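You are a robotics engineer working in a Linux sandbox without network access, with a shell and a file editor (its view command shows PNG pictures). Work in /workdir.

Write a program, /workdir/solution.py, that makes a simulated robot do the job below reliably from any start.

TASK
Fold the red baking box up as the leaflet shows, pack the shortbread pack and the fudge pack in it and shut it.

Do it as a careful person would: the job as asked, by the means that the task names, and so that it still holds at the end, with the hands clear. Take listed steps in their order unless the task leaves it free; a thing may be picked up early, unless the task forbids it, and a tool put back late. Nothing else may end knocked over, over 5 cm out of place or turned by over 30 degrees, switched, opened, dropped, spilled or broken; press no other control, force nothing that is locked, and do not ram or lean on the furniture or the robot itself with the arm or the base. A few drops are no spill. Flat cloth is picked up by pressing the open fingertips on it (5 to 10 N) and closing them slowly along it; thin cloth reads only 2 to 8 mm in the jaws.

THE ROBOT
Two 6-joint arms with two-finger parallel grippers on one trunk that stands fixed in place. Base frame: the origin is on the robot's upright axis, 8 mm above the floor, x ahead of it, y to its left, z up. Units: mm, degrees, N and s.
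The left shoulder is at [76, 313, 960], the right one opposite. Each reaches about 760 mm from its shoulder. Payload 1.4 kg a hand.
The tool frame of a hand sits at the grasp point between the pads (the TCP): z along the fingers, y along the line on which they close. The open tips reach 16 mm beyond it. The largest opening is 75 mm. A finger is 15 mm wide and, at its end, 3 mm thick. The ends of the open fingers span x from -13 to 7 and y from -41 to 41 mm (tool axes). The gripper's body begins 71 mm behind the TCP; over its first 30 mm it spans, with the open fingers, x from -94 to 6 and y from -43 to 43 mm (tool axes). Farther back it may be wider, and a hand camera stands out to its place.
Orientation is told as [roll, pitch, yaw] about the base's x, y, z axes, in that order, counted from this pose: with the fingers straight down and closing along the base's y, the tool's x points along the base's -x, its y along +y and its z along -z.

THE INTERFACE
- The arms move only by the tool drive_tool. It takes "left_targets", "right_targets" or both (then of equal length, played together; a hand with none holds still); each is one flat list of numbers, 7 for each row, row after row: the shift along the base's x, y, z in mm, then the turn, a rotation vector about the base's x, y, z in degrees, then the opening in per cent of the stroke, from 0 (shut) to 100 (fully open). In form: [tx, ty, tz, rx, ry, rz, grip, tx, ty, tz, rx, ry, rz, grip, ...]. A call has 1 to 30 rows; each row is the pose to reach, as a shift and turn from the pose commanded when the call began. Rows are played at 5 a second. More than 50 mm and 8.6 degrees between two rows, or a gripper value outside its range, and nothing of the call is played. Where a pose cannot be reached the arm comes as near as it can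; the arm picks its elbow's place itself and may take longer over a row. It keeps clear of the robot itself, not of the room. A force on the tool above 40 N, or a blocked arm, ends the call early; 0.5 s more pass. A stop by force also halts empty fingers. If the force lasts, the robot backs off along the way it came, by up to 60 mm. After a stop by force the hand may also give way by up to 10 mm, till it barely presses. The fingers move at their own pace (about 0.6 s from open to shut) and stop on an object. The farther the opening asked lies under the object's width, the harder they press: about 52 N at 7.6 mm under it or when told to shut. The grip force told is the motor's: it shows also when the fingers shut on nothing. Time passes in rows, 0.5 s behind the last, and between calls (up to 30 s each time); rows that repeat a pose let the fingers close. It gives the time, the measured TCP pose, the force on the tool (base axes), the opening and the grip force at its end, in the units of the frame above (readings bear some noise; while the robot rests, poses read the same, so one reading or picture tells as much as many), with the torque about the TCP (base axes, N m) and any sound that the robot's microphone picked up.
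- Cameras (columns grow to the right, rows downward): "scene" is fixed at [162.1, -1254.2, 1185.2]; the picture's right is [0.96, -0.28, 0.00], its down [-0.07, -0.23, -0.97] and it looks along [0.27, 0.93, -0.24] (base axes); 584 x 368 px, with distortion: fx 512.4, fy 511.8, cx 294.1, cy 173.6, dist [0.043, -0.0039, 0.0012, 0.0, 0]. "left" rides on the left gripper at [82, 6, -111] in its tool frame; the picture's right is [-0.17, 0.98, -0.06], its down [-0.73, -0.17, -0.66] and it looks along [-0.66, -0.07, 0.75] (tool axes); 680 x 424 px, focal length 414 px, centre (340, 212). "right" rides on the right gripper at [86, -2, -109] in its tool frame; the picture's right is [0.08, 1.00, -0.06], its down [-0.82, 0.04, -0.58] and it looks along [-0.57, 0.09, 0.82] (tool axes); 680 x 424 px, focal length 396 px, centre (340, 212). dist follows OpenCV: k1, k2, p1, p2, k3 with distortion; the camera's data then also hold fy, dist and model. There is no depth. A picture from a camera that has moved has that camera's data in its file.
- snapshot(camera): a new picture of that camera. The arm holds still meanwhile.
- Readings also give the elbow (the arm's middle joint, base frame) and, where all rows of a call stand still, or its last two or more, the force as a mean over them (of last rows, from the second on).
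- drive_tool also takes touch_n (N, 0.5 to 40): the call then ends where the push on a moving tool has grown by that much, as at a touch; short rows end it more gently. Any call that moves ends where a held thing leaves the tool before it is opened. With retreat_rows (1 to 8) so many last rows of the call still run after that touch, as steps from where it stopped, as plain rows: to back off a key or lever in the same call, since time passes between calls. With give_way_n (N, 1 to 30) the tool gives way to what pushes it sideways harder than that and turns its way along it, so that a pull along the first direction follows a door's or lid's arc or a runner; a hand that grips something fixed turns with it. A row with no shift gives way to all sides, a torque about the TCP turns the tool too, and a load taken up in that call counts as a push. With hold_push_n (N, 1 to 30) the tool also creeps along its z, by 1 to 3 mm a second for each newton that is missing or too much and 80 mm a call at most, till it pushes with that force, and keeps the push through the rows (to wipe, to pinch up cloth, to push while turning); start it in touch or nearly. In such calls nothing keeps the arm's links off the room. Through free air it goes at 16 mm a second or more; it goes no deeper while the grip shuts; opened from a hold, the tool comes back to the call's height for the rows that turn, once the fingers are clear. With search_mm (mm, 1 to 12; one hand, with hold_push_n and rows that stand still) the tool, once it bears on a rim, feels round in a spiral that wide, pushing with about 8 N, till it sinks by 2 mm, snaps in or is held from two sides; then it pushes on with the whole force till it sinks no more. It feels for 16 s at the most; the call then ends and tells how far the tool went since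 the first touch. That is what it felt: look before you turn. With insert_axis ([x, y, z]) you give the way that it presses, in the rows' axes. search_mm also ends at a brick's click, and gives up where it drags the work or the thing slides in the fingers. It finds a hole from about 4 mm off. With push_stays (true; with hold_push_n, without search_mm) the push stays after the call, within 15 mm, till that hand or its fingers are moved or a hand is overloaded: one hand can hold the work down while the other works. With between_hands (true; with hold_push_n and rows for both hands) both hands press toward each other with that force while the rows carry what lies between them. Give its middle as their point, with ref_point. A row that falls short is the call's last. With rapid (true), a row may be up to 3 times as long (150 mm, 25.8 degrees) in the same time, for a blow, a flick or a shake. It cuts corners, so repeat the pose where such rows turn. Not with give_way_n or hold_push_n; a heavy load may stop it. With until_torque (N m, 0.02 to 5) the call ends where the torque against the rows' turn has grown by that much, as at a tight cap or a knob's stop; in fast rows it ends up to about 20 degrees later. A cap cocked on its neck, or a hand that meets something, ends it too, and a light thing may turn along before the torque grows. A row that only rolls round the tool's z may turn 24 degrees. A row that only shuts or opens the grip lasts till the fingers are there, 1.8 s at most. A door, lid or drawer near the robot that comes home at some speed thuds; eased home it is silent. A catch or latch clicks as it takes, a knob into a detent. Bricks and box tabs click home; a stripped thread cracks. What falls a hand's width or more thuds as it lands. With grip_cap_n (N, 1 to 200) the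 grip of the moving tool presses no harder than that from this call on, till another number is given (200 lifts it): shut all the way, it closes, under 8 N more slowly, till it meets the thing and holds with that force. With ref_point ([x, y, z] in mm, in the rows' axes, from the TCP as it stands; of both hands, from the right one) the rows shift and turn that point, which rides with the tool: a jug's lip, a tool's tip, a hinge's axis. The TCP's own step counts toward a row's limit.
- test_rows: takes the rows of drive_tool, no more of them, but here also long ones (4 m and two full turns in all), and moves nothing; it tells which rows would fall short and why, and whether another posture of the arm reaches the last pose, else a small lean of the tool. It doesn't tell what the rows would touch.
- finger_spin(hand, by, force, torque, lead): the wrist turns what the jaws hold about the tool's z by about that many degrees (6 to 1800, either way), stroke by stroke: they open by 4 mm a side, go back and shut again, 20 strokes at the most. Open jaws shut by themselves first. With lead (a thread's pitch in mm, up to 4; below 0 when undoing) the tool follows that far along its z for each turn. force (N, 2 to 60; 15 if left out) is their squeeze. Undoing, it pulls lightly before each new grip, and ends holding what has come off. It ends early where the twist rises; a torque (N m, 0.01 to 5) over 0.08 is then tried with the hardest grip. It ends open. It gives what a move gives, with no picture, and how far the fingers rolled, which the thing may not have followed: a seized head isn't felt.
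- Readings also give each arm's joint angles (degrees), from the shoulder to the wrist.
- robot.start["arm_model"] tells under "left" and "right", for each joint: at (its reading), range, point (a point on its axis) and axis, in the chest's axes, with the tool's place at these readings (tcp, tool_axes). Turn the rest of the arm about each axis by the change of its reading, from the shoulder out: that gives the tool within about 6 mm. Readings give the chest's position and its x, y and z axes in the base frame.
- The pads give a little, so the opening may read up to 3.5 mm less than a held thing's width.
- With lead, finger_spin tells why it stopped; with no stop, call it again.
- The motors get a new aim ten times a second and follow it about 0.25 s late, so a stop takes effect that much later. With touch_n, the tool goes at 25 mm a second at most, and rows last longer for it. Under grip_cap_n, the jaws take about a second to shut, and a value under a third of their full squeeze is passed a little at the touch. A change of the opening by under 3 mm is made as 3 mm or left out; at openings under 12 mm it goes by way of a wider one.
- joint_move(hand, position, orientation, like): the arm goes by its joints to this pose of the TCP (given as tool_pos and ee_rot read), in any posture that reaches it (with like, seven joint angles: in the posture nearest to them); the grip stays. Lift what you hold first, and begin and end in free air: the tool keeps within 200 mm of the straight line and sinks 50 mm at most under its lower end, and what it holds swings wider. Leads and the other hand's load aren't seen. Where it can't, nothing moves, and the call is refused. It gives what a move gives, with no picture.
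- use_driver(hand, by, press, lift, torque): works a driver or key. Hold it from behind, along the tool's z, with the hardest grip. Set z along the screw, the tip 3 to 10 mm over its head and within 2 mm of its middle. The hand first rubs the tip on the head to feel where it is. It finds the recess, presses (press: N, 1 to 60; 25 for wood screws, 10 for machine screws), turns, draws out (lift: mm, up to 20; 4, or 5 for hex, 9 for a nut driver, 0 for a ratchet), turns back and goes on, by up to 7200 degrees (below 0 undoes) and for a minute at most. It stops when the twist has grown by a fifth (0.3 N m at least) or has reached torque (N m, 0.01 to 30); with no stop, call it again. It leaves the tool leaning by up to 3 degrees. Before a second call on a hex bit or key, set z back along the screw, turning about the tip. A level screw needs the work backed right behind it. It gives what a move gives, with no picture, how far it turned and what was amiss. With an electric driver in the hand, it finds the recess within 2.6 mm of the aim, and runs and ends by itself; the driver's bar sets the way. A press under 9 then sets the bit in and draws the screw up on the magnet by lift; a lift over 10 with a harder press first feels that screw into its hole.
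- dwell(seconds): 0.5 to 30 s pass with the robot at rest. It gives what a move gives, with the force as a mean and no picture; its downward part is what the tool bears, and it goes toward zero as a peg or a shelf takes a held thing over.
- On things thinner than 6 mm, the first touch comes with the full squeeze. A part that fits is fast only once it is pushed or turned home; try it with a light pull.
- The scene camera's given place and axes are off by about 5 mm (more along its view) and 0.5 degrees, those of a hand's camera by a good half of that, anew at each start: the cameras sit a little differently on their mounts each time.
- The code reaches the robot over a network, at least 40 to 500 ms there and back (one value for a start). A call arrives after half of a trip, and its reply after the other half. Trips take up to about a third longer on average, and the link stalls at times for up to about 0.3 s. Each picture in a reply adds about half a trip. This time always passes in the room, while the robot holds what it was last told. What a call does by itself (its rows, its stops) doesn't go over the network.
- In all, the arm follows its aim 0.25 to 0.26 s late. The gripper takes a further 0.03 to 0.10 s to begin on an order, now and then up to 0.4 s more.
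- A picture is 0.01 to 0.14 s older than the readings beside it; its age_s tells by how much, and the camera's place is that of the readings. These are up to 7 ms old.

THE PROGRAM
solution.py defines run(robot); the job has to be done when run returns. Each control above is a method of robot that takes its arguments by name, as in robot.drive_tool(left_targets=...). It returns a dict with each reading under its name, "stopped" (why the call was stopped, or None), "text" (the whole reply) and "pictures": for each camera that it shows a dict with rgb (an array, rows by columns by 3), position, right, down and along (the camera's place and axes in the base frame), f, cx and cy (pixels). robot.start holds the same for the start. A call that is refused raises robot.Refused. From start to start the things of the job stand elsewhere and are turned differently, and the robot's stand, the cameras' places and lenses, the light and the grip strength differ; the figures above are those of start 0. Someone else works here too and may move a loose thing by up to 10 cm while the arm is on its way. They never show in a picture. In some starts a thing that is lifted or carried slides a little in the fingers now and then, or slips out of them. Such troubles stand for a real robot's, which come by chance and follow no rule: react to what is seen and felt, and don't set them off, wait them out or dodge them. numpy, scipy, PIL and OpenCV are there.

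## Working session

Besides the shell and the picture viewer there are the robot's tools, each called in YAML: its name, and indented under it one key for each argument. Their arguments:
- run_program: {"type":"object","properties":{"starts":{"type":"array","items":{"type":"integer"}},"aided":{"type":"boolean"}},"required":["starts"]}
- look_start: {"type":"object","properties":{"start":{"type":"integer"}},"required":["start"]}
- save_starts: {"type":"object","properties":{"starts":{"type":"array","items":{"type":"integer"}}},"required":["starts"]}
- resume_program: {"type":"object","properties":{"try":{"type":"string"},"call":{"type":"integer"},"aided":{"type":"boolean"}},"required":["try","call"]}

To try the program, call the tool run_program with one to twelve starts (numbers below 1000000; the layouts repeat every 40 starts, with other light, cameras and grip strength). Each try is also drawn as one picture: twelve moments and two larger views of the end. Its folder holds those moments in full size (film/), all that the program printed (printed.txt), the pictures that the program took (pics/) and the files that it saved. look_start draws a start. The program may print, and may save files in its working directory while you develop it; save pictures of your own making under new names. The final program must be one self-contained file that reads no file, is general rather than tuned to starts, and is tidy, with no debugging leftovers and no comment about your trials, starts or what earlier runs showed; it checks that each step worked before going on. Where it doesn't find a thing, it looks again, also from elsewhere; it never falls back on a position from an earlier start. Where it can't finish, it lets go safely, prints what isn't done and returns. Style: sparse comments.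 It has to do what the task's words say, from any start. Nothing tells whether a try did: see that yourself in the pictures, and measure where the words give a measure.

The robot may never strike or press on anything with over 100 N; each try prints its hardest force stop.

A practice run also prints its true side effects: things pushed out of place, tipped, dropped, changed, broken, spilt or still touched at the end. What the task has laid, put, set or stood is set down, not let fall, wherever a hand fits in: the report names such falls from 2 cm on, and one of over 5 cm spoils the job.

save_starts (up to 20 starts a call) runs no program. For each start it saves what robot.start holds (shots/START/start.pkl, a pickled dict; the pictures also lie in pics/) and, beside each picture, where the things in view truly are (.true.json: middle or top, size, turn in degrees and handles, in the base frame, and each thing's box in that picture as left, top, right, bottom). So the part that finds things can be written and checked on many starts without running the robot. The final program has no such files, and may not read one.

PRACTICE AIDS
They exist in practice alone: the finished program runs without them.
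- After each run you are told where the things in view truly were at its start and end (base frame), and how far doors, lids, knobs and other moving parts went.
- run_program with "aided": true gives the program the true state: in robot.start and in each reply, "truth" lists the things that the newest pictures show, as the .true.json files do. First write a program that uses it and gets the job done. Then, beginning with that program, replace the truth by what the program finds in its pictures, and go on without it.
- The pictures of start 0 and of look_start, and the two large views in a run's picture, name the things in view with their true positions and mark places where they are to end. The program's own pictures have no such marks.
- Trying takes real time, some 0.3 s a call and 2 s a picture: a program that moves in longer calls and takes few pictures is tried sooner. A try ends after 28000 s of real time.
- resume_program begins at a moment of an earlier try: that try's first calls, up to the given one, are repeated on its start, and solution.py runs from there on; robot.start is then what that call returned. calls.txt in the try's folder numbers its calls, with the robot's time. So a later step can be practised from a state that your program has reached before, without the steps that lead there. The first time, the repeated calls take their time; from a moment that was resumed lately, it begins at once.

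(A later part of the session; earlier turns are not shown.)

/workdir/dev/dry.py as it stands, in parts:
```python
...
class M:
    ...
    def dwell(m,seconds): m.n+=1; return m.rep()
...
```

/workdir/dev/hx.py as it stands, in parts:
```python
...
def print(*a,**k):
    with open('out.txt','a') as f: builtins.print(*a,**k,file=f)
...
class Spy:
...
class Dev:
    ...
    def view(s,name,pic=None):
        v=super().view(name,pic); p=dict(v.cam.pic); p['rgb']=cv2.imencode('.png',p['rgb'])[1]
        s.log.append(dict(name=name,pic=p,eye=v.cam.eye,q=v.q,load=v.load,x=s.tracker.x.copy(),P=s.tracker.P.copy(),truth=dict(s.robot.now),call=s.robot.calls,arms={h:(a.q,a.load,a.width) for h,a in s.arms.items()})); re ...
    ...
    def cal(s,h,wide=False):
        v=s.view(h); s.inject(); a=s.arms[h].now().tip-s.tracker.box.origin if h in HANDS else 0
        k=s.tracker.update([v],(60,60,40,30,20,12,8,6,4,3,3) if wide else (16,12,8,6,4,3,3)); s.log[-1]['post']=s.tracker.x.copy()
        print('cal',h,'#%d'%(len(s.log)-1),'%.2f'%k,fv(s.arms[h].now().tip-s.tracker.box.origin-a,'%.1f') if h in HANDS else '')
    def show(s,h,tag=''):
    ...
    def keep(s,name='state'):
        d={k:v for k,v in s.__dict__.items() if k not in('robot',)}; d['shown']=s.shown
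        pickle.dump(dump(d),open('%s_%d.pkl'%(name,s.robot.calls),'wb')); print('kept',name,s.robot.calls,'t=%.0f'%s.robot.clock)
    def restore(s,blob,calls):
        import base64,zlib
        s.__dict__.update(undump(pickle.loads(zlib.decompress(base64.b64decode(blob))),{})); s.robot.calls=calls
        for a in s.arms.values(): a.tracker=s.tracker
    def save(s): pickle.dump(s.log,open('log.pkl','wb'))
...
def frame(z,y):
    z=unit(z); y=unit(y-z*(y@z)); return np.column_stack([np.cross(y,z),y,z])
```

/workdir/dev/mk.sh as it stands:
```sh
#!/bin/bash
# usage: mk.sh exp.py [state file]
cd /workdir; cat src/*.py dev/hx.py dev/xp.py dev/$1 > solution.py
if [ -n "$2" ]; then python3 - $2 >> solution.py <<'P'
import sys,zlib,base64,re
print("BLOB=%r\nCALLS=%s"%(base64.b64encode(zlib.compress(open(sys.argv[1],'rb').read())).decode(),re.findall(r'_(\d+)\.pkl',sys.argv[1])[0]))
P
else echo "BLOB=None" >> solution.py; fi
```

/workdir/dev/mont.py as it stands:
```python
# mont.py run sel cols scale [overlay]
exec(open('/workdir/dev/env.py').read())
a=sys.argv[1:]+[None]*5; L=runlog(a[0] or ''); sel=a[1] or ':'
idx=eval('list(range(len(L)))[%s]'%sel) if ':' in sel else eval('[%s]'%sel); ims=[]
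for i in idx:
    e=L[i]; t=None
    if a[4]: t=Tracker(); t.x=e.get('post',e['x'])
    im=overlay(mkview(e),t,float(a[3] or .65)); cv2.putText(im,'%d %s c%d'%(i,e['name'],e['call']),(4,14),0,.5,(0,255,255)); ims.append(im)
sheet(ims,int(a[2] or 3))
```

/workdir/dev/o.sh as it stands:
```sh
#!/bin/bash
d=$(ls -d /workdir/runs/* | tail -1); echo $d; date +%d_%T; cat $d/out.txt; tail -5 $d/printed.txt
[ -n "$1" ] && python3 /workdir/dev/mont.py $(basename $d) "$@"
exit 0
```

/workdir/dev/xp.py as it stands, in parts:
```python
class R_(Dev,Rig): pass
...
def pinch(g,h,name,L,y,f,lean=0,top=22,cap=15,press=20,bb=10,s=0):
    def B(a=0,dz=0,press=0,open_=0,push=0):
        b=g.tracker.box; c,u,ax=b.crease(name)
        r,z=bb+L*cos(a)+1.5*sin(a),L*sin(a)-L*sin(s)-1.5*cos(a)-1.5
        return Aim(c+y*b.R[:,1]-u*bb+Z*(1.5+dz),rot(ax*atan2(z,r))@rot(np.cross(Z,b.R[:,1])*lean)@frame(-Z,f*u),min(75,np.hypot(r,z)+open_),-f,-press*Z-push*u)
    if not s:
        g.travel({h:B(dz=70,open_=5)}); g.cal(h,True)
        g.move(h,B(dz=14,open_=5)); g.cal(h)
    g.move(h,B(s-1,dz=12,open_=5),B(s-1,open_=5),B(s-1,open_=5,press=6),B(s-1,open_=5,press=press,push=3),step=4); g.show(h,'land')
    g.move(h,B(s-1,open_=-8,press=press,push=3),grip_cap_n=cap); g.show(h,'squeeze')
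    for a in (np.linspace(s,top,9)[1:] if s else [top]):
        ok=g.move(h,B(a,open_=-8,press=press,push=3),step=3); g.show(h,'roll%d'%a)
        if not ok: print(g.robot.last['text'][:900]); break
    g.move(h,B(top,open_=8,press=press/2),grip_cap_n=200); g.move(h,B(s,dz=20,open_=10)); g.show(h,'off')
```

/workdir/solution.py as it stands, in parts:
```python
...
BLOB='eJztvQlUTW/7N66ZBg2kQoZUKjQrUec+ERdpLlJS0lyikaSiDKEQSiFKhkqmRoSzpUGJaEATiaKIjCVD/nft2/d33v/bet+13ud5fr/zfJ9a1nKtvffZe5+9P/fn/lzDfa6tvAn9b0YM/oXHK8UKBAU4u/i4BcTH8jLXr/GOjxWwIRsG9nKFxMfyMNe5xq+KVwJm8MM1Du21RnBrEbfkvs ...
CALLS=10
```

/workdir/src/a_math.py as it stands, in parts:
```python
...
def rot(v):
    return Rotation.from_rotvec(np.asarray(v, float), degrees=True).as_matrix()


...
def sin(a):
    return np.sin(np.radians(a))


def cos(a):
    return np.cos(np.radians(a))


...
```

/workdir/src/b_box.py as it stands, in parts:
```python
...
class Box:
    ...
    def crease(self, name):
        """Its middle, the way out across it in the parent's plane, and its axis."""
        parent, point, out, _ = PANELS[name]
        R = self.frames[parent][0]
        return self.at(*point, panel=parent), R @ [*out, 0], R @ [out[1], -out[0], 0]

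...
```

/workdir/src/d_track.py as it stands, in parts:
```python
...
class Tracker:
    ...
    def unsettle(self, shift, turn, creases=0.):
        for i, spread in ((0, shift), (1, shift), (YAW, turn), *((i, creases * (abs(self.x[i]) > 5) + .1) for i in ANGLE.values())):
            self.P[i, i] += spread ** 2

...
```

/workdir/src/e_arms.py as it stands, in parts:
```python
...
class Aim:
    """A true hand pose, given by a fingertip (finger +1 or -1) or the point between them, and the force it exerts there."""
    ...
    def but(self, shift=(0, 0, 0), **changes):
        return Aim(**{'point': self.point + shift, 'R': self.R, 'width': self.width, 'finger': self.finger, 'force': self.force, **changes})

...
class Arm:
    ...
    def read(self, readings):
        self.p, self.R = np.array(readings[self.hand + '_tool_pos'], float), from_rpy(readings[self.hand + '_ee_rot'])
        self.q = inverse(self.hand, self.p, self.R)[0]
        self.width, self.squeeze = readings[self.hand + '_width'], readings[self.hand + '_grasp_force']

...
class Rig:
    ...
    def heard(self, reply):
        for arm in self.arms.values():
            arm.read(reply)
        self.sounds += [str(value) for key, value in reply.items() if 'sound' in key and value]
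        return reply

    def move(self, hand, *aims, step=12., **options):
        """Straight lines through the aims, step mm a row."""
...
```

resume_program:
  try: "031_start11"
  call: 10
  aided: true

```text
start 11: the program ran to its end; ended at 42 s after 18 calls; force stops 0; side effects: baking box is still touched; picture: runs/033_start11/film.png
truly, at the start (base frame, mm): red baking box middle [349.0, -44.0, 743.0], turned 1.0 degrees; shortbread pack middle [352.0, -476.0, 751.0], turned 47.0 degrees; red baking box inside top [349.0, -42.0, 744.0], turned 1.0 degrees; fudge pack middle [570.0, 185.0, 751.0], turned 167.0 degrees; red baking box inner wall middle [352.0, -214.0, 743.0], turned to 0.0 degrees (shut 90.0, open 0.0); red baking box wall top middle [351.0, -187.0, 743.0], turned to -0.0 degrees (shut 90.0, open 0.0); red baking box front wall middle [351.0, -160.0, 743.0], turned to -0.0 degrees (shut 90.0, open 0.0); red baking box left front ear middle [241.0, -163.0, 743.0], turned to -0.0 degrees (shut 90.0, open 0.0); red baking box lid flap middle [343.0, 288.0, 743.0], turned to 0.0 degrees (shut 90.0, open 0.0); red baking box right front ear middle [462.0, -160.0, 743.0], turned to -0.0 degrees (shut 90.0, open 0.0); red baking box left side middle [238.0, -46.0, 743.0], turned to 0.0 degrees (shut 90.0, open 0.0); red baking box left lid wing middle [244.0, 184.0, 743.0], turned to 0.0 degrees (shut 90.0, open 0.0); red baking box lid middle [345.0, 182.0, 743.0], turned to 0.0 degrees (shut 90.0, open 0.0); red baking box right side middle [460.0, -42.0, 743.0], turned to 0.0 degrees (shut 90.0, open 0.0); red baking box right lid wing middle [446.0, 187.0, 743.0], turned to 0.0 degrees (shut 90.0, open 0.0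); leaflet middle [650.0, -171.0, 874.0], turned -89.0 degrees
truly, at the end (base frame, mm): red baking box middle [347.0, -44.0, 743.0], turned 1.0 degrees; shortbread pack middle [352.0, -476.0, 751.0], turned 47.0 degrees; red baking box inside top [347.0, -42.0, 744.0], turned 1.0 degrees; fudge pack middle [570.0, 185.0, 751.0], turned 167.0 degrees; red baking box right side middle [458.0, -42.0, 745.0], turned to 4.9 degrees (shut 90.0, open 0.0); red baking box right front ear middle [459.0, -159.0, 745.0], turned to -0.0 degrees (shut 90.0, open 0.0); red baking box back wall middle [345.0, 72.0, 743.0], turned to 0.0 degrees (shut 90.0, open 0.0); red baking box left side middle [236.0, -45.0, 743.0], turned to 0.0 degrees (shut 90.0, open 0.0); red baking box left back ear middle [235.0, 70.0, 743.0], turned to 0.0 degrees (shut 90.0, open 0.0); red baking box front wall middle [349.0, -159.0, 743.0], turned to 0.1 degrees (shut 90.0, open 0.0); red baking box wall top middle [349.0, -187.0, 743.0], turned to -0.0 degrees (shut 90.0, open 0.0); red baking box right back ear middle [456.0, 73.0, 745.0], turned to 0.0 degrees (shut 90.0, open 0.0); red baking box inner wall middle [350.0, -214.0, 743.0], turned to -0.0 degrees (shut 90.0, open 0.0); red baking box left front ear middle [238.0, -163.0, 743.0], turned to 0.0 degrees (shut 90.0, open 0.0); red baking box lid middle [344.0, 183.0, 743.0], turned to -0.0 degrees (shut 90.0, open 0.0); red baking box left lid wing middle [243.0, 184.0, 743.0], turned to 0.0 degrees (shut 90.0, open 0.0)
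truly, parts that move: red baking box inner wall turns from 90 (shut) to 0 (open) degrees: 0 at the start, 0 to 0 on the way, -0 at the end; red baking box wall top turns from 90 (shut) to 0 (open) degrees: -0 at the start, -0 to -0 on the way, -0 at the end; red baking box front wall turns from 90 (shut) to 0 (open) degrees: -0 at the start, -0 to 0.1 on the way, 0.1 at the end; red baking box left front ear turns from 90 (shut) to 0 (open) degrees: -0 at the start, -0 to -0 on the way, 0 at the end; red baking box lid flap turns from 90 (shut) to 0 (open) degrees: 0 at the start, 0 to 0 on the way, 0 at the end; red baking box right front ear turns from 90 (shut) to 0 (open) degrees: -0 at the start, -0 to -0 on the way, -0 at the end; red baking box left side turns from 90 (shut) to 0 (open) degrees: 0 at the start, 0 to 0 on the way, 0 at the end; red baking box left lid wing turns from 90 (shut) to 0 (open) degrees: 0 at the start, 0 to 0 on the way, 0 at the end
```

```bash
/workdir/dev/o.sh
```

```text
/workdir/runs/033_start11
04_13:40:12
11 land r at (65 -49 4) e (-2 1 3) r (-1 -0 -1) F (-3.2 -0.1 -16.1) |19 w73/0 
12 squeeze r at (68 -49 4) e (1 1 3) r (0 -1 -0) F (-3.5 0.0 -15.7) |17 w65/7 
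13 roll9 r at (70 -49 4) e (3 1 3) r (0 -1 -0) F (-3.5 0.0 -15.5) |17 w62/7  RS=7.3
14 roll13 r at (72 -49 4) e (6 1 3) r (1 -1 -0) F (-3.5 0.1 -14.8) |16 w59/4  RS=11.3 dB(-2 1 0 -0 0)
15 roll18 r at (73 -49 4) e (6 1 3) r (1 -1 -0) F (-3.3 0.1 -15.1) |15 w58/4  RS=14.8 dB(-2 1 0 -0 0)
16 roll23 r at (73 -49 4) e (6 1 3) r (1 -1 -0) F (-3.7 0.2 -13.9) |17 w58/3  RS=17.2 dB(-2 1 0 -0 0)
17 roll27 r at (73 -49 5) e (6 1 3) r (0 -1 0) F (-3.6 0.2 -15.4) |16 w57/0  RS=4.9 dB(-2 1 0 -0 0)
18 roll32 r at (73 -50 5) e (6 0 3) r (0 -1 0) F (-3.8 0.2 -14.9) |15 w57/0  dB(-2 1 0 -0 0)
19 roll37 r at (72 -50 5) e (6 0 3) r (0 -1 -0) F (-3.9 0.2 -15.0) |14 w55/0  dB(-2 1 0 -0 0)
20 roll42 r at (73 -50 5) e (6 -0 3) r (0 -1 0) F (-4.0 0.4 -14.3) |15 w55/0  dB(-2 1 0 -0 0)
22 off r at (67 -50 23) e (0 -0 1) r (-0 0 0) F (0.0 -0.0 -0.6) |9 w74/0  dB(-2 1 0 -0 0)
kept state 22 t=34
23 over l at (-32 37 68) e (-2 2 -2) r (1 0 0) F (0.0 0.3 0.9) |3 w0/35  dB(-2 1 0 -0 0)
cal left #0 0.98 (3.4 -0.8 1.0)
25 near l at (-32 37 13) e (-2 2 -2) r (0 0 0) F (0.1 0.2 0.6) |2 w0/35  dB(-2 1 0 0 0)
cal left #1 0.99 (-0.1 0.1 -0.2)
27 touch l at (-29 36 3) e (1 1 2) r (0 0 -0) F (0.3 -1.2 -3.9) |9 w0/35  dB(-2 0 0 0 0)
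28 hold l at (-36 35 3) e (-6 -0 1) r (-0 1 -1) F (0.4 0.3 -25.2) |27 w0/35  dB(-2 0 0 0 0)
```

```bash
cd /workdir/dev; python3 - <<'E'
s=open('xp.py').read()
s=s.replace("B(s-1,open_=-8,press=press,push=3)","B(s-1,press=press,push=3).but(width=L*cos(s)-10)").replace("B(a,open_=-8,press=press,push=3)","B(a,press=press,push=3).but(width=L*cos(s)-10)")
s=s.replace("g.move(h,B(top,open_=8,press=press/2),grip_cap_n=200)","g.move(h,B(top,open_=28,press=press/2),grip_cap_n=200)").replace("print(g.robot.last['text'][:900]); break","print(g.robot.last['text'][:900]); raise SystemExit")
open('xp.py','w').write(s)
E
cp x1.py x2.py; cat > x1.py <<'E'
def run(robot):
    g=R_(Spy(robot)); g.restore(BLOB,CALLS)
    try:
        h='right'; L=47.7; name='right side'; f=-1
        for i in range(3):
            s=g.shown[name]
            pinch(g,h,name,L,-50,f,top=s+38,cap=13,bb=68-L*cos(s),s=s,press=24); g.keep()
    except SystemExit: pass
    finally: g.save()
E
./mk.sh x1.py /workdir/runs/031_start11/state_10.pkl
```

```text
(no output)
```

resume_program:
  try: "031_start11"
  call: 10
  aided: true

```text
start 11: the program ran to its end; ended at 68 s after 36 calls; force stops 0; side effects: none; picture: runs/034_start11/film.png
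truly, at the start (base frame, mm): red baking box middle [349.0, -44.0, 743.0], turned 1.0 degrees; shortbread pack middle [352.0, -476.0, 751.0], turned 47.0 degrees; red baking box inside top [349.0, -42.0, 744.0], turned 1.0 degrees; fudge pack middle [570.0, 185.0, 751.0], turned 167.0 degrees; red baking box inner wall middle [352.0, -214.0, 743.0], turned to 0.0 degrees (shut 90.0, open 0.0); red baking box wall top middle [351.0, -187.0, 743.0], turned to -0.0 degrees (shut 90.0, open 0.0); red baking box front wall middle [351.0, -160.0, 743.0], turned to -0.0 degrees (shut 90.0, open 0.0); red baking box left front ear middle [241.0, -163.0, 743.0], turned to -0.0 degrees (shut 90.0, open 0.0); red baking box lid flap middle [343.0, 288.0, 743.0], turned to 0.0 degrees (shut 90.0, open 0.0); red baking box right front ear middle [462.0, -160.0, 743.0], turned to -0.0 degrees (shut 90.0, open 0.0); red baking box left side middle [238.0, -46.0, 743.0], turned to 0.0 degrees (shut 90.0, open 0.0); red baking box left lid wing middle [244.0, 184.0, 743.0], turned to 0.0 degrees (shut 90.0, open 0.0); red baking box lid middle [345.0, 182.0, 743.0], turned to 0.0 degrees (shut 90.0, open 0.0); red baking box right side middle [460.0, -42.0, 743.0], turned to 0.0 degrees (shut 90.0, open 0.0); red baking box right lid wing middle [446.0, 187.0, 743.0], turned to 0.0 degrees (shut 90.0, open 0.0); leaflet middle [650.0, -171.0, 874.0], turned -89.0 degrees
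truly, at the end (base frame, mm): red baking box middle [345.0, -42.0, 743.0], turned 1.0 degrees; shortbread pack middle [352.0, -476.0, 751.0], turned 47.0 degrees; red baking box inside top [345.0, -41.0, 745.0], turned 1.0 degrees; fudge pack middle [570.0, 185.0, 751.0], turned 167.0 degrees; red baking box right side middle [447.0, -41.0, 762.0], turned to 50.9 degrees (shut 90.0, open 0.0); red baking box right front ear middle [448.0, -159.0, 762.0], turned to -0.0 degrees (shut 90.0, open 0.0); red baking box front wall middle [346.0, -158.0, 743.0], turned to 0.0 degrees (shut 90.0, open 0.0); red baking box wall top middle [347.0, -186.0, 743.0], turned to -0.0 degrees (shut 90.0, open 0.0); red baking box inner wall middle [347.0, -213.0, 743.0], turned to -0.0 degrees (shut 90.0, open 0.0); red baking box right back ear middle [445.0, 74.0, 762.0], turned to 0.0 degrees (shut 90.0, open 0.0); red baking box back wall middle [344.0, 73.0, 743.0], turned to 0.0 degrees (shut 90.0, open 0.0); leaflet middle [650.0, -171.0, 874.0], turned -89.0 degrees; red baking box left side middle [234.0, -44.0, 743.0], turned to 0.0 degrees (shut 90.0, open 0.0); red baking box left front ear middle [236.0, -161.0, 743.0], turned to 0.0 degrees (shut 90.0, open 0.0); red baking box lid flap middle [341.0, 290.0, 743.0], turned to 0.0 degrees (shut 90.0, open 0.0); red baking box left back ear middle [233.0, 72.0, 743.0], turned to 0.2 degrees (shut 90.0, open 0.0)
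truly, parts that move: red baking box inner wall turns from 90 (shut) to 0 (open) degrees: 0 at the start, 0 to 0 on the way, -0 at the end; red baking box wall top turns from 90 (shut) to 0 (open) degrees: -0 at the start, -0 to -0 on the way, -0 at the end; red baking box front wall turns from 90 (shut) to 0 (open) degrees: -0 at the start, -0 to -0 on the way, 0 at the end; red baking box left front ear turns from 90 (shut) to 0 (open) degrees: -0 at the start, -0 to -0 on the way, 0 at the end; red baking box lid flap turns from 90 (shut) to 0 (open) degrees: 0 at the start, 0 to 0 on the way, 0 at the end; red baking box right front ear turns from 90 (shut) to 0 (open) degrees: -0 at the start, -0 to -0 on the way, -0 at the end; red baking box left side turns from 90 (shut) to 0 (open) degrees: 0 at the start, 0 to 0 on the way, 0 at the end; red baking box left lid wing turns from 90 (shut) to 0 (open) degrees: 0 at the start, 0 to 0 on the way, 0 at the end
```

```bash
/workdir/dev/o.sh
```

```text
/workdir/runs/034_start11
04_13:42:14
11 land r at (64 -50 5) e (-3 0 3) r (-1 -0 -1) F (-3.2 0.0 -25.6) |28 w73/0 
12 squeeze r at (64 -50 4) e (-3 -0 2) r (1 -3 -1) F (-4.9 0.6 -23.6) |26 w66/14  RS=8.0
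13 roll9 r at (64 -51 4) e (-2 -1 2) r (1 -2 -1) F (-4.9 0.7 -24.6) |26 w66/12  RS=13.0
14 roll14 r at (64 -51 4) e (-2 -1 2) r (1 -2 -1) F (-5.0 0.8 -23.1) |25 w66/9  RS=18.0
15 roll18 r at (65 -51 4) e (-1 -1 2) r (1 -2 -1) F (-4.9 0.8 -22.9) |25 w65/8  RS=22.0
16 roll23 r at (65 -52 4) e (-1 -2 2) r (1 -2 -1) F (-5.2 0.9 -22.7) |24 w65/12  RS=27.1
17 roll28 r at (65 -52 4) e (-1 -2 3) r (1 -2 -1) F (-5.0 0.9 -23.4) |26 w64/9  RS=31.5
18 roll33 r at (66 -53 4) e (0 -3 3) r (1 -2 -1) F (-5.3 1.0 -22.9) |24 w63/8  RS=36.1
19 roll37 r at (68 -53 4) e (2 -3 3) r (0 -2 -1) F (-5.2 1.1 -23.4) |23 w61/8  RS=40.1
20 roll42 r at (71 -53 5) e (5 -3 3) r (0 -3 -1) F (-5.8 1.2 -22.4) |23 w58/8  RS=43.5
22 off r at (66 -50 22) e (-1 -0 1) r (-0 0 -0) F (0.0 0.0 -0.2) |2 w74/0  RS=18.6
kept state 22 t=34
23 land r at (58 -49 5) e (-6 1 4) r (-1 0 -1) F (-3.2 -0.2 -26.4) |27 w74/0 
24 squeeze r at (60 -49 4) e (-4 1 2) r (0 -3 -1) F (-5.2 0.6 -24.1) |24 w69/12  RS=22.7 dB(2 -0 0 -0 0)
25 roll23 r at (60 -50 4) e (-3 -0 2) r (1 -3 -1) F (-5.2 0.7 -23.6) |25 w68/15  RS=28.2
26 roll28 r at (61 -50 4) e (-3 0 2) r (1 -2 -1) F (-5.1 0.7 -23.8) |25 w67/11  RS=32.9
27 roll32 r at (61 -50 4) e (-3 -0 2) r (1 -2 -1) F (-5.1 0.7 -23.8) |24 w66/14  RS=37.8
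28 roll37 r at (62 -50 4) e (-2 -0 3) r (1 -2 -1) F (-5.1 0.7 -24.1) |25 w65/9  RS=42.8
29 roll42 r at (61 -51 4) e (-3 -1 3) r (1 -2 -1) F (-5.2 0.8 -24.0) |24 w64/10  RS=48.0
30 roll47 r at (62 -52 4) e (-1 -2 3) r (1 -2 -1) F (-5.1 0.9 -23.9) |24 w62/8  RS=52.7
31 roll51 r at (65 -52 5) e (1 -2 3) r (0 -3 -1) F (-5.2 0.9 -23.9) |24 w58/8  RS=57.3
32 roll56 r at (74 -51 5) e (10 -1 4) r (1 -4 -1) F (-6.1 1.0 -22.5) |21 w48/8  RS=58.3 dB(-2 1 0 -0 0)
34 off r at (63 -50 22) e (-1 -0 0) r (-0 0 -0) F (0.1 0.0 -0.5) |9 w75/0  RS=29.5 dB(-4 2 0 -0 0)
kept state 34 t=53
35 land r at (57 -50 4) e (-3 0 3) r (-1 -0 -0) F (-3.1 0.0 -24.9) |28 w74/0  dB(-4 2 0 -0 0)
36 squeeze r at (57 -51 4) e (-3 -1 2) r (1 -2 -0) F (-5.0 0.7 -23.4) |23 w63/13  RS=31.3 dB(-4 2 0 -0 0)
37 roll34 r at (58 -51 4) e (-2 -1 2) r (0 -1 -0) F (-4.3 0.5 -23.4) |25 w48/4  RS=58.3 dB(-4 2 0 -0 0)
38 roll39 r at (58 -51 4) e (-2 -1 2) r (0 -0 -0) F (-3.4 0.2 -23.8) |23 w33/2  RS=78.7 dB(-4 2 0 -0 0)
39 roll43 r at (58 -51 4) e (-2 -1 2) r (1 0 -0) F (-3.3 0.2 -23.2) |24 w33/1  RS=81.4 dB(-4 2 0 -0 0)
40 roll48 r at (59 -51 4) e (-1 -1 2) r (0 0 -0) F (-3.2 0.3 -23.6) |25 w33/0  RS=84.0 dB(-4 2 0 -0 0)
41 roll53 r at (59 -52 4) e (-1 -2 2) r (0 0 -0) F (-3.4 0.3 -24.1) |24 w32/0  RS=87.2 dB(-4 2 0 -0 0)
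42 roll58 r at (59 -52 4) e (-1 -2 3) r (0 0 -0) F (-3.5 0.3 -23.5) |25 w32/0  RS=90.2 dB(-4 2 0 -0 0)
43 roll62 r at (59 -52 4) e (-1 -2 3) r (0 0 -0) F (-3.5 0.4 -23.3) |25 w32/0  RS=92.9 dB(-4 2 0 -0 0)
44 roll67 r at (59 -53 4) e (-1 -3 3) r (-0 0 -0) F (-3.6 0.3 -23.8) |26 w32/0  RS=95.8 dB(-4 2 0 -0 0)
46 off r at (58 -50 21) e (-2 0 -0) r (-0 -0 0) F (-0.1 0.1 0.8) |1 w75/0  RS=50.9 dB(-4 2 0 -0 0)
kept state 46 t=68
```

```bash
cd /workdir/dev; cat > x1.py <<'E'
def run(robot):
    g=R_(Spy(robot)); g.restore(BLOB,CALLS)
    try:
        h='right'; L=47.7; name='right side'; f=-1; bb=40
        g.tracker.unsettle(4,2); g.cal(h)
        def B(roll,w,dz=0,press=0):
            b=g.tracker.box; c,u,ax=b.crease(name)
            return Aim(c-50*b.R[:,1]-u*bb+Z*(3+dz),rot(ax*roll)@frame(-Z,f*u),w,-f,-press*Z)
        g.move(h,B(3,75,15),B(3,75),B(3,75,press=20),step=5); g.show(h,'land')
        g.move(h,B(3,45,press=20)); g.show(h,'close')
        g.move(h,B(32,45,press=20),step=5); g.show(h,'roll')
        for top,wait in((110,0),(110,10),(125,0),(140,0),(150,0),(160,0),(170,0)):
            w=bb*sin(top)/sin(top-32)+1.5
            g.move(h,B(32,w,press=20)); g.show(h,'top%d'%top)
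            if wait: g.robot.dwell(seconds=wait)
            g.move(h,B(32,75,press=20)); g.show(h,'  open'); g.view(h)
            if g.shown[name]>84: break
        g.heard(g.robot.dwell(seconds=20)); g.show(h,'dwell')
        g.move(h,B(5,75,press=10),B(5,75),B(5,75,dz=70)); g.show(h,'up'); g.cal(h); g.cal('scene'); g.cal('left',True)
        g.keep()
    except SystemExit: pass
    finally: g.save()
E
./mk.sh x1.py /workdir/runs/034_start11/state_46.pkl; tail -3 ../runs/034_start11/calls.txt
```

```text
44 65.7 s drive_tool
45 67.0 s drive_tool
46 68.4 s drive_tool
```

resume_program:
  try: "034_start11"
  call: 46
  aided: true

```text
start 11: the program ran to its end; ended at 128 s after 31 calls; force stops 1, the hardest at 66 N; side effects: none; picture: runs/035_start11/film.png
truly, at the start (base frame, mm): red baking box middle [349.0, -44.0, 743.0], turned 1.0 degrees; shortbread pack middle [352.0, -476.0, 751.0], turned 47.0 degrees; red baking box inside top [349.0, -42.0, 744.0], turned 1.0 degrees; fudge pack middle [570.0, 185.0, 751.0], turned 167.0 degrees; red baking box inner wall middle [352.0, -214.0, 743.0], turned to 0.0 degrees (shut 90.0, open 0.0); red baking box wall top middle [351.0, -187.0, 743.0], turned to -0.0 degrees (shut 90.0, open 0.0); red baking box front wall middle [351.0, -160.0, 743.0], turned to -0.0 degrees (shut 90.0, open 0.0); red baking box left front ear middle [241.0, -163.0, 743.0], turned to -0.0 degrees (shut 90.0, open 0.0); red baking box lid flap middle [343.0, 288.0, 743.0], turned to 0.0 degrees (shut 90.0, open 0.0); red baking box right front ear middle [462.0, -160.0, 743.0], turned to -0.0 degrees (shut 90.0, open 0.0); red baking box left side middle [238.0, -46.0, 743.0], turned to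 0.0 degrees (shut 90.0, open 0.0); red baking box left lid wing middle [244.0, 184.0, 743.0], turned to 0.0 degrees (shut 90.0, open 0.0); red baking box lid middle [345.0, 182.0, 743.0], turned to 0.0 degrees (shut 90.0, open 0.0); red baking box right side middle [460.0, -42.0, 743.0], turned to 0.0 degrees (shut 90.0, open 0.0); red baking box right lid wing middle [446.0, 187.0, 743.0], turned to 0.0 degrees (shut 90.0, open 0.0); leaflet middle [650.0, -171.0, 874.0], turned -89.0 degrees
truly, at the end (base frame, mm): red baking box middle [316.0, -39.0, 743.0], turned 1.0 degrees; shortbread pack middle [352.0, -476.0, 751.0], turned 47.0 degrees; red baking box inside top [316.0, -37.0, 744.0], turned 1.0 degrees; fudge pack middle [570.0, 185.0, 751.0], turned 167.0 degrees; red baking box right side middle [414.0, -37.0, 764.0], turned to 60.1 degrees (shut 90.0, open 0.0); red baking box right front ear middle [416.0, -155.0, 764.0], turned to -0.0 degrees (shut 90.0, open 0.0); red baking box front wall middle [317.0, -155.0, 743.0], turned to 0.6 degrees (shut 90.0, open 0.0); red baking box wall top middle [318.0, -182.0, 744.0], turned to -0.1 degrees (shut 90.0, open 0.0); red baking box inner wall middle [318.0, -209.0, 744.0], turned to -0.0 degrees (shut 90.0, open 0.0); red baking box right back ear middle [412.0, 78.0, 764.0], turned to 0.0 degrees (shut 90.0, open 0.0); red baking box back wall middle [314.0, 77.0, 743.0], turned to 0.0 degrees (shut 90.0, open 0.0); leaflet middle [650.0, -171.0, 874.0], turned -89.0 degrees; red baking box left side middle [205.0, -40.0, 743.0], turned to 0.3 degrees (shut 90.0, open 0.0); red baking box lid flap middle [311.0, 293.0, 743.0], turned to 0.0 degrees (shut 90.0, open 0.0); red baking box left back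 ear middle [203.0, 75.0, 743.0], turned to 0.2 degrees (shut 90.0, open 0.0); red baking box right lid wing middle [413.0, 192.0, 743.0], turned to 0.2 degrees (shut 90.0, open 0.0)
truly, parts that move: red baking box inner wall turns from 90 (shut) to 0 (open) degrees: 0 at the start, 0 to 0 on the way, -0 at the end; red baking box wall top turns from 90 (shut) to 0 (open) degrees: -0 at the start, -0.1 to -0 on the way, -0.1 at the end; red baking box front wall turns from 90 (shut) to 0 (open) degrees: -0 at the start, -0 to 1 on the way, 0.6 at the end; red baking box left front ear turns from 90 (shut) to 0 (open) degrees: -0 at the start, -0 to 0.5 on the way, 0.5 at the end; red baking box lid flap turns from 90 (shut) to 0 (open) degrees: 0 at the start, 0 to 0 on the way, 0 at the end; red baking box right front ear turns from 90 (shut) to 0 (open) degrees: -0 at the start, -0 to -0 on the way, -0 at the end; red baking box left side turns from 90 (shut) to 0 (open) degrees: 0 at the start, 0 to 0.3 on the way, 0.3 at the end; red baking box left lid wing turns from 90 (shut) to 0 (open) degrees: 0 at the start, 0 to 0 on the way, 0 at the end
```

```bash
/workdir/dev/o.sh -4: 2 .9
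```

```text
/workdir/runs/035_start11
04_13:45:04
cal right #0 0.63 (4.0 -0.9 -0.3)
48 land r at (43 -51 3) e (-3 -1 0) r (-0 0 -0) F (0.1 0.1 -20.2) |23 w75/0  dB(-0 1 0 0 0)
49 close r at (51 -50 4) e (5 -0 1) r (1 -1 -0) F (-0.2 0.4 -18.3) |19 w45/1  RS=78.7 dB(-0 1 0 0 0)
50 roll r at (52 -52 4) e (6 -2 1) r (1 -1 -0) F (-2.9 0.8 -15.8) |18 w44/0  RS=102.0 dB(-0 1 0 0 0)
51 top110 r at (52 -53 3) e (5 -3 0) r (0 -1 -0) F (-2.8 0.8 -16.7) |22 w40/0  RS=107.3 dB(-0 1 0 0 0)
52   open r at (54 -53 4) e (8 -3 1) r (-0 -2 -1) F (-2.1 0.6 -18.6) |17 w74/0  RS=57.0 dB(-0 1 0 0 0)
54 top110 r at (60 -48 6) e (13 2 3) r (2 -3 -1) F (-4.5 0.7 -15.4) |17 w42/9  RS=53.8 dB(-24 7 0 -4 0)
56   open r at (58 -46 5) e (12 4 2) r (1 -3 -1) F (-2.2 0.3 -18.8) |15 w74/0  dB(-25 8 0 -4 0)
58 top125 r at (60 -46 9) e (13 4 6) r (2 -3 -1) F (-3.4 0.7 -16.7) |22 w37/10  RS=59.8 dB(-26 7 0 -3 0)
59   open r at (57 -46 5) e (10 4 2) r (1 -2 -0) F (-1.3 0.0 -20.2) |19 w74/0  RS=56.4 dB(-27 8 0 -3 0)
61 top140 r at (61 -44 14) e (14 6 11) r (2 -3 -1) F (-1.2 0.4 -20.6) |23 w31/11  RS=66.4 dB(-27 8 0 -3 0)
62   open r at (54 -42 5) e (8 8 2) r (1 -2 -0) F (-0.0 -0.5 -22.2) |21 w74/0  RS=57.0 dB(-30 9 0 -4 0)
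  ! 64 stopped in row 3 (right hand): the held thing left the tool; the commanded pose is now the
64 top150 r at (66 -37 12) e  r  F (0.2 -0.1 -0.8) |1 w25/2  RS=92.2 dB(-26 6 1 -2 1)
65   open r at (53 -38 5) e (7 12 2) r (2 -1 1) F (-0.6 -0.5 -18.8) |18 w74/0  RS=57.0 dB(-31 7 0 -2 0)
  ! 67 stopped in row 3 (right hand): the force on the tool passed its limit at 66 N (the reading
67 top160 r at (60 -37 9) e  r  F (0.1 -0.1 -0.6) |2 w20/2  RS=97.0 front=1.0 LFE=0.5 dB(-31 6 0 -1 0)
68   open r at (51 -37 5) e (4 13 2) r (3 -0 1) F (-0.6 -0.7 -17.8) |17 w74/0  RS=57.0 dB(-33 7 0 -1 0)
70 top170 r at (44 -39 3) e (-2 11 0) r (1 1 2) F (2.1 -1.1 -22.5) |26 w12/0  RS=119.9 dB(-29 6 0 0 0)
71   open r at (45 -36 4) e (-1 14 1) r (2 1 1) F (1.8 -1.1 -22.4) |21 w74/0  RS=60.1 dB(-29 6 0 0 0)
73 dwell r at (46 -36 4) e (-1 14 1) r (2 1 1) F (1.7 -1.1 -22.4) |20 w74/0  dB(-29 5 0 0 0)
74 up r at (38 -52 68) e (-9 -2 -5) r (0 3 1) F (1.7 0.0 2.3) |4 w75/0  dB(-29 4 0 0 0)
cal right #8 0.00 (0.2 -1.0 -0.1)
cal scene #9 0.49 
cal left #10 1.00 (31.4 -4.3 -2.8)
kept state 77 t=128
```

```bash
cd /workdir; ls; ls src dev; wc -l src/* dev/*.py; cat src/a_math.py src/b_box.py
```

```text
dev
pics
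runs
shots
solution.py
src
start0
dev:
a.png
b.png
ba.py
cal.pkl
cal.py
cal2.pkl
cal2.py
cal3.pkl
cal3.py
dry.py
e1.py
e2.py
e3.py
e4.py
e5.py
e6.py
e7.py
e8.py
e9.py
env.py
ex.py
fit0.py
hx.py
kin.py
kp.py
lib.py
m0.png
m1.png
m2.png
m3.png
mk.sh
mont.py
mosaic.npy
o.sh
pr.py
reach.py
summ.py
t.py
tipfit.py
vis.py
x1.py
x2.py
xp.py

src:
a_math.py
b_box.py
c_camera.py
d_track.py
e_arms.py
  100 src/a_math.py
  125 src/b_box.py
  117 src/c_camera.py
  112 src/d_track.py
  168 src/e_arms.py
   35 dev/ba.py
   31 dev/cal.py
   17 dev/cal2.py
   28 dev/cal3.py
   35 dev/dry.py
   32 dev/e1.py
   38 dev/e2.py
   19 dev/e3.py
   26 dev/e4.py
   15 dev/e5.py
   30 dev/e6.py
   56 dev/e7.py
   15 dev/e8.py
   17 dev/e9.py
   22 dev/env.py
   98 dev/ex.py
   62 dev/fit0.py
   72 dev/hx.py
   20 dev/kin.py
   24 dev/kp.py
  101 dev/lib.py
    9 dev/mont.py
   47 dev/pr.py
   22 dev/reach.py
   24 dev/summ.py
    5 dev/t.py
   48 dev/tipfit.py
   23 dev/vis.py
   22 dev/x1.py
   23 dev/x2.py
   29 dev/xp.py
 1667 total
import cv2
import numpy as np
from scipy import ndimage
from scipy.optimize import least_squares
from scipy.spatial.transform import Rotation

HANDS = ('left', 'right')
SIDE = {'left': 1, 'right': -1}
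OTHER = {'left': 'right', 'right': 'left'}
X, Y, Z = np.eye(3)
DOWN = np.diag([-1., 1., -1.])


# ---------------------------------------------------------------- geometry

def unit(v):
    v = np.asarray(v, float)
    return v / np.maximum(np.linalg.norm(v, axis=-1, keepdims=True), 1e-9)


def rot(v):
    return Rotation.from_rotvec(np.asarray(v, float), degrees=True).as_matrix()


def rotvec(R):
    return Rotation.from_matrix(R).as_rotvec(degrees=True)


def sin(a):
    return np.sin(np.radians(a))


def cos(a):
    return np.cos(np.radians(a))


def atan2(y, x):
    return np.degrees(np.arctan2(y, x))


def wrap(a):
    return (a + 180) % 360 - 180


def spin(axis, a):
    i, j = (axis + 1) % 3, (axis + 2) % 3
    R = np.eye(3)
    R[i, i] = R[j, j] = cos(a)
    R[j, i] = sin(a)
    R[i, j] = -R[j, i]
    return R


def from_rpy(rpy):
    return Rotation.from_euler('xyz', rpy, degrees=True).as_matrix() @ DOWN


def to_rpy(R):
    return Rotation.from_matrix(R @ DOWN).as_euler('xyz', degrees=True)


# ---------------------------------------------------------------- arm kinematics

LOW = np.array([-148., -88, 16, -88, 2, -118])
HIGH = np.array([148., 118, 175, 88, 178, 118])


def shoulder(hand):
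    return np.array([60., 300 * SIDE[hand], 960])


def forward(hand, q):
    """Tool position and axes, then the axis and a point of every joint."""
    s = SIDE[hand]
    p, R, axes, points = shoulder(hand), np.eye(3), [], []
    for link, axis, angle in (((0, 0, 0), 2, -s * q[0]), ((20, 0, 0), 1, q[1]), ((0, 0, 264), 1, q[2] - 90),
                              ((245, 0, 60), 1, q[3] - 90), ((0, 0, -74), 0, s * (q[4] - 90)), ((0, 0, 0), 2, s * q[5])):
        p = p + R @ link
        axes.append(R[:, axis])
        points.append(p)
        R = R @ spin(axis, angle)
    R = R @ DOWN
    return p + R @ [44, 0, 166.3], R, np.array(axes) * [[-s], [1], [1], [1], [s], [s]], np.array(points)


def inverse(hand, p, R):
    """Joint angles for tool poses, and their margin to the limits (below 0: out of reach)."""
    s = SIDE[hand]
    t, x = R[..., 2], R[..., 0]
    w = p - 166.3 * t - 44 * x - shoulder(hand)
    az = atan2(w[..., 1], w[..., 0])
    (tu, tn), (xu, xn) = ((v[..., 0] * cos(az) + v[..., 1] * sin(az), v[..., 1] * cos(az) - v[..., 0] * sin(az)) for v in (t, x))
    pitch, lean = atan2(tu, t[..., 2]) % 360, atan2(tn, np.hypot(tu, t[..., 2]))
    r, z = np.hypot(w[..., 0], w[..., 1]) - 74 * sin(pitch) - 20, w[..., 2] - 74 * cos(pitch)
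    span = np.hypot(r, z)
    bend = np.degrees(np.arccos(np.clip((span ** 2 - 264 ** 2 - 252.24 ** 2) / (2 * 264 * 252.24), -1, 1)))
    q2, q3 = atan2(r, z) - atan2(252.24 * sin(bend), 264 + 252.24 * cos(bend)), bend + 13.76
    roll = atan2((xu * sin(pitch) + x[..., 2] * cos(pitch)) * sin(lean) - xn * cos(lean), xu * cos(pitch) - x[..., 2] * sin(pitch))
    q = np.stack([-s * az, q2, q3, pitch - q2 - q3, 90 + s * lean, s * roll], -1)
    return q, np.minimum(np.minimum(q - LOW, HIGH - q).min(-1), (516.2 - span) / 2)


# ---------------------------------------------------------------- the box

def both_halves(half):
    return half + [(-x, y) for x, y in half[::-1]]


def blank_panels():
    """name: parent, a point of the crease, the way out across it, outline. The lid lies toward +y."""
    panels = {
        'base': (None, None, None, both_halves([(86.5, -91.6), (86.5, 91.6)])),
        'front': ('base', (0, -91.6), (0, -1), both_halves([(87.8, -139.6), (87.8, -91.6)])),
        'rim': ('front', (0, -139.6), (0, -1), both_halves([(84, -146.5), (84, -139.6)])),
        'inner': ('rim', (0, -146.5), (0, -1), both_halves([(30, -190.8), (32, -193.8), (65, -193.8), (67, -190.8), (80.9, -190.8), (83.6, -146.5)])),
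        'back': ('base', (0, 91.6), (0, 1), both_halves([(86.4, 91.6), (86.4, 139.7)])),
        'lid': ('back', (0, 139.7), (0, 1), both_halves([(82, 139.7), (82, 312.5)])),
        'flap': ('lid', (0, 312.5), (0, 1), both_halves([(77.3, 312.5), (65.4, 352.2)]))}
    for s, side in ((-1, 'left'), (1, 'right')):
        for name, parent, point, out, outline in (
                ('side', 'base', (86.5, 0), (1, 0), [(86.5, -88.1), (134.2, -88.1), (134.2, 88.1), (86.5, 88.1)]),
                ('front ear', side + ' side', (111, -88.1), (0, -1), [(89.3, -146.6), (122.3, -146.6), (132.3, -126.8), (132.3, -88.1), (89.3, -88.1)]),
                ('back ear', side + ' side', (111, 88.1), (0, 1), [(89.3, 88.1), (132.3, 88.1), (132.3, 124.2), (122.2, 144.2), (89.3, 144.2)]),
                ('wing', 'lid', (82, 240), (1, 0), [(82, 146), (93, 149.4), (104.4, 160.3), (113.5, 174.3), (121.7, 190.5), (121.7, 290.5), (82, 306.1)])):
            panels[f'{side} {name}'] = (parent, (s * point[0], point[1]), (s * out[0], out[1]), [(s * x, y) for x, y in outline[::s]])
    return panels


PANELS = blank_panels()
CREASES = list(PANELS)[1:]
SLOTS = [[(s * x, y) for x, y in [(31, -86), (31, -81.4), (66.5, -81.4), (66.5, -86)][::s]] for s in (-1, 1)]
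HALF_CARD = 1.5


def label_blank():
    labels = np.full((2400, 1200), -1, np.int8)
    for value, outline in [(i, panel[3]) for i, panel in enumerate(PANELS.values())] + [(-1, slot) for slot in SLOTS]:
        cv2.fillPoly(labels, [np.round((np.array(outline) + [150, 220]) * 4).astype(np.int32)], value)
    return labels


LABELS = label_blank()


def panel_at(flat):
    return LABELS[np.clip((flat[..., 1] + 220) * 4 + .5, 0, 2399).astype(int), np.clip((flat[..., 0] + 150) * 4 + .5, 0, 1199).astype(int)]


def edge_samples(outline, step=4.):
    points, normals = [], []
    corners = np.c_[outline, np.zeros(len(outline))]
    for a, b in zip(corners, np.roll(corners, -1, 0)):
        length = np.linalg.norm(b - a)
        if length > 8:
            for s in np.linspace(3, length - 3, int(length / step)):
                points.append(a + (b - a) * s / length)
                normals.append(np.cross(b - a, Z) / length)
    return np.reshape(points, (-1, 3)), np.reshape(normals, (-1, 3))


def blank_edges():
    parts = [(i, *edge_samples(panel[3])) for i, panel in enumerate(PANELS.values())] + [(0, *edge_samples(slot)) for slot in SLOTS]
    return np.concatenate([[i] * len(p) for i, p, _ in parts]), np.vstack([p for _, p, _ in parts]), np.vstack([n for _, _, n in parts])


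EDGE_PANEL, EDGE_POINT, EDGE_NORMAL = blank_edges()
EDGE_CUT = panel_at(EDGE_POINT + .7 * EDGE_NORMAL) < 0


def hangs_on(name, crease):
    return name is not None and (name == crease or hangs_on(PANELS[name][0], crease))


HANGS = np.array([[hangs_on(name, crease) for crease in CREASES] for name in PANELS])


class Box:
    """The box at a pose (origin in the middle of the base's card) with given crease angles."""

    def __init__(self, origin, R, angles):
        self.origin, self.R, self.angle = np.array(origin, float), R, dict(angles)
        self.frames = {'base': (R, self.origin)}
        for name in CREASES:
            parent, point, out, _ = PANELS[name]
            point = np.array([*point, 0.])
            fold = spin(1, -out[0] * self.angle[name]) if out[0] else spin(0, out[1] * self.angle[name])
            Rp, op = self.frames[parent]
            self.frames[name] = (Rp @ fold, op + Rp @ (point - fold @ point))

    @property
    def yaw(self):
        return atan2(self.R[1, 0], self.R[0, 0])

    def folded(self, angles):
        return Box(self.origin, self.R, {**self.angle, **angles})

    def placed(self, x, y, yaw):
        return Box([x, y, self.origin[2]], spin(2, yaw), self.angle)

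    def at(self, x, y, z=0., panel='base'):
        R, o = self.frames[panel]
        return o + R @ [x, y, z]

    def crease(self, name):
        """Its middle, the way out across it in the parent's plane, and its axis."""
        parent, point, out, _ = PANELS[name]
        R = self.frames[parent][0]
        return self.at(*point, panel=parent), R @ [*out, 0], R @ [out[1], -out[0], 0]

    def first_hit(self, eye, points):
        """How far along each ray from eye to points (1: at the point) the first card face lies."""
        nearest = np.full(len(points), np.inf)
        for i, (R, o) in enumerate(self.frames.values()):
            e, d = (eye - o) @ R, (points - eye) @ R
            t = (np.sign(e[2]) * HALF_CARD - e[2]) / np.where(abs(d[:, 2]) < 1e-6, 1e-6, d[:, 2])
            hit = (t > 0) & (panel_at(e + d * t[:, None]) == i)
            nearest = np.where(hit, np.minimum(nearest, t), nearest)
        return nearest

    def edges(self, eye):
        """Samples along the rims of the faces turned to the eye: points, outward normals, face normals."""
        R, o = (np.array(v)[EDGE_PANEL] for v in zip(*self.frames.values()))
        points = np.einsum('nij,nj->ni', R, EDGE_POINT) + o
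        face = R[:, :, 2] * np.sign(((eye - points) * R[:, :, 2]).sum(1))[:, None]
        return points + HALF_CARD * face, np.einsum('nij,nj->ni', R, EDGE_NORMAL), face
```

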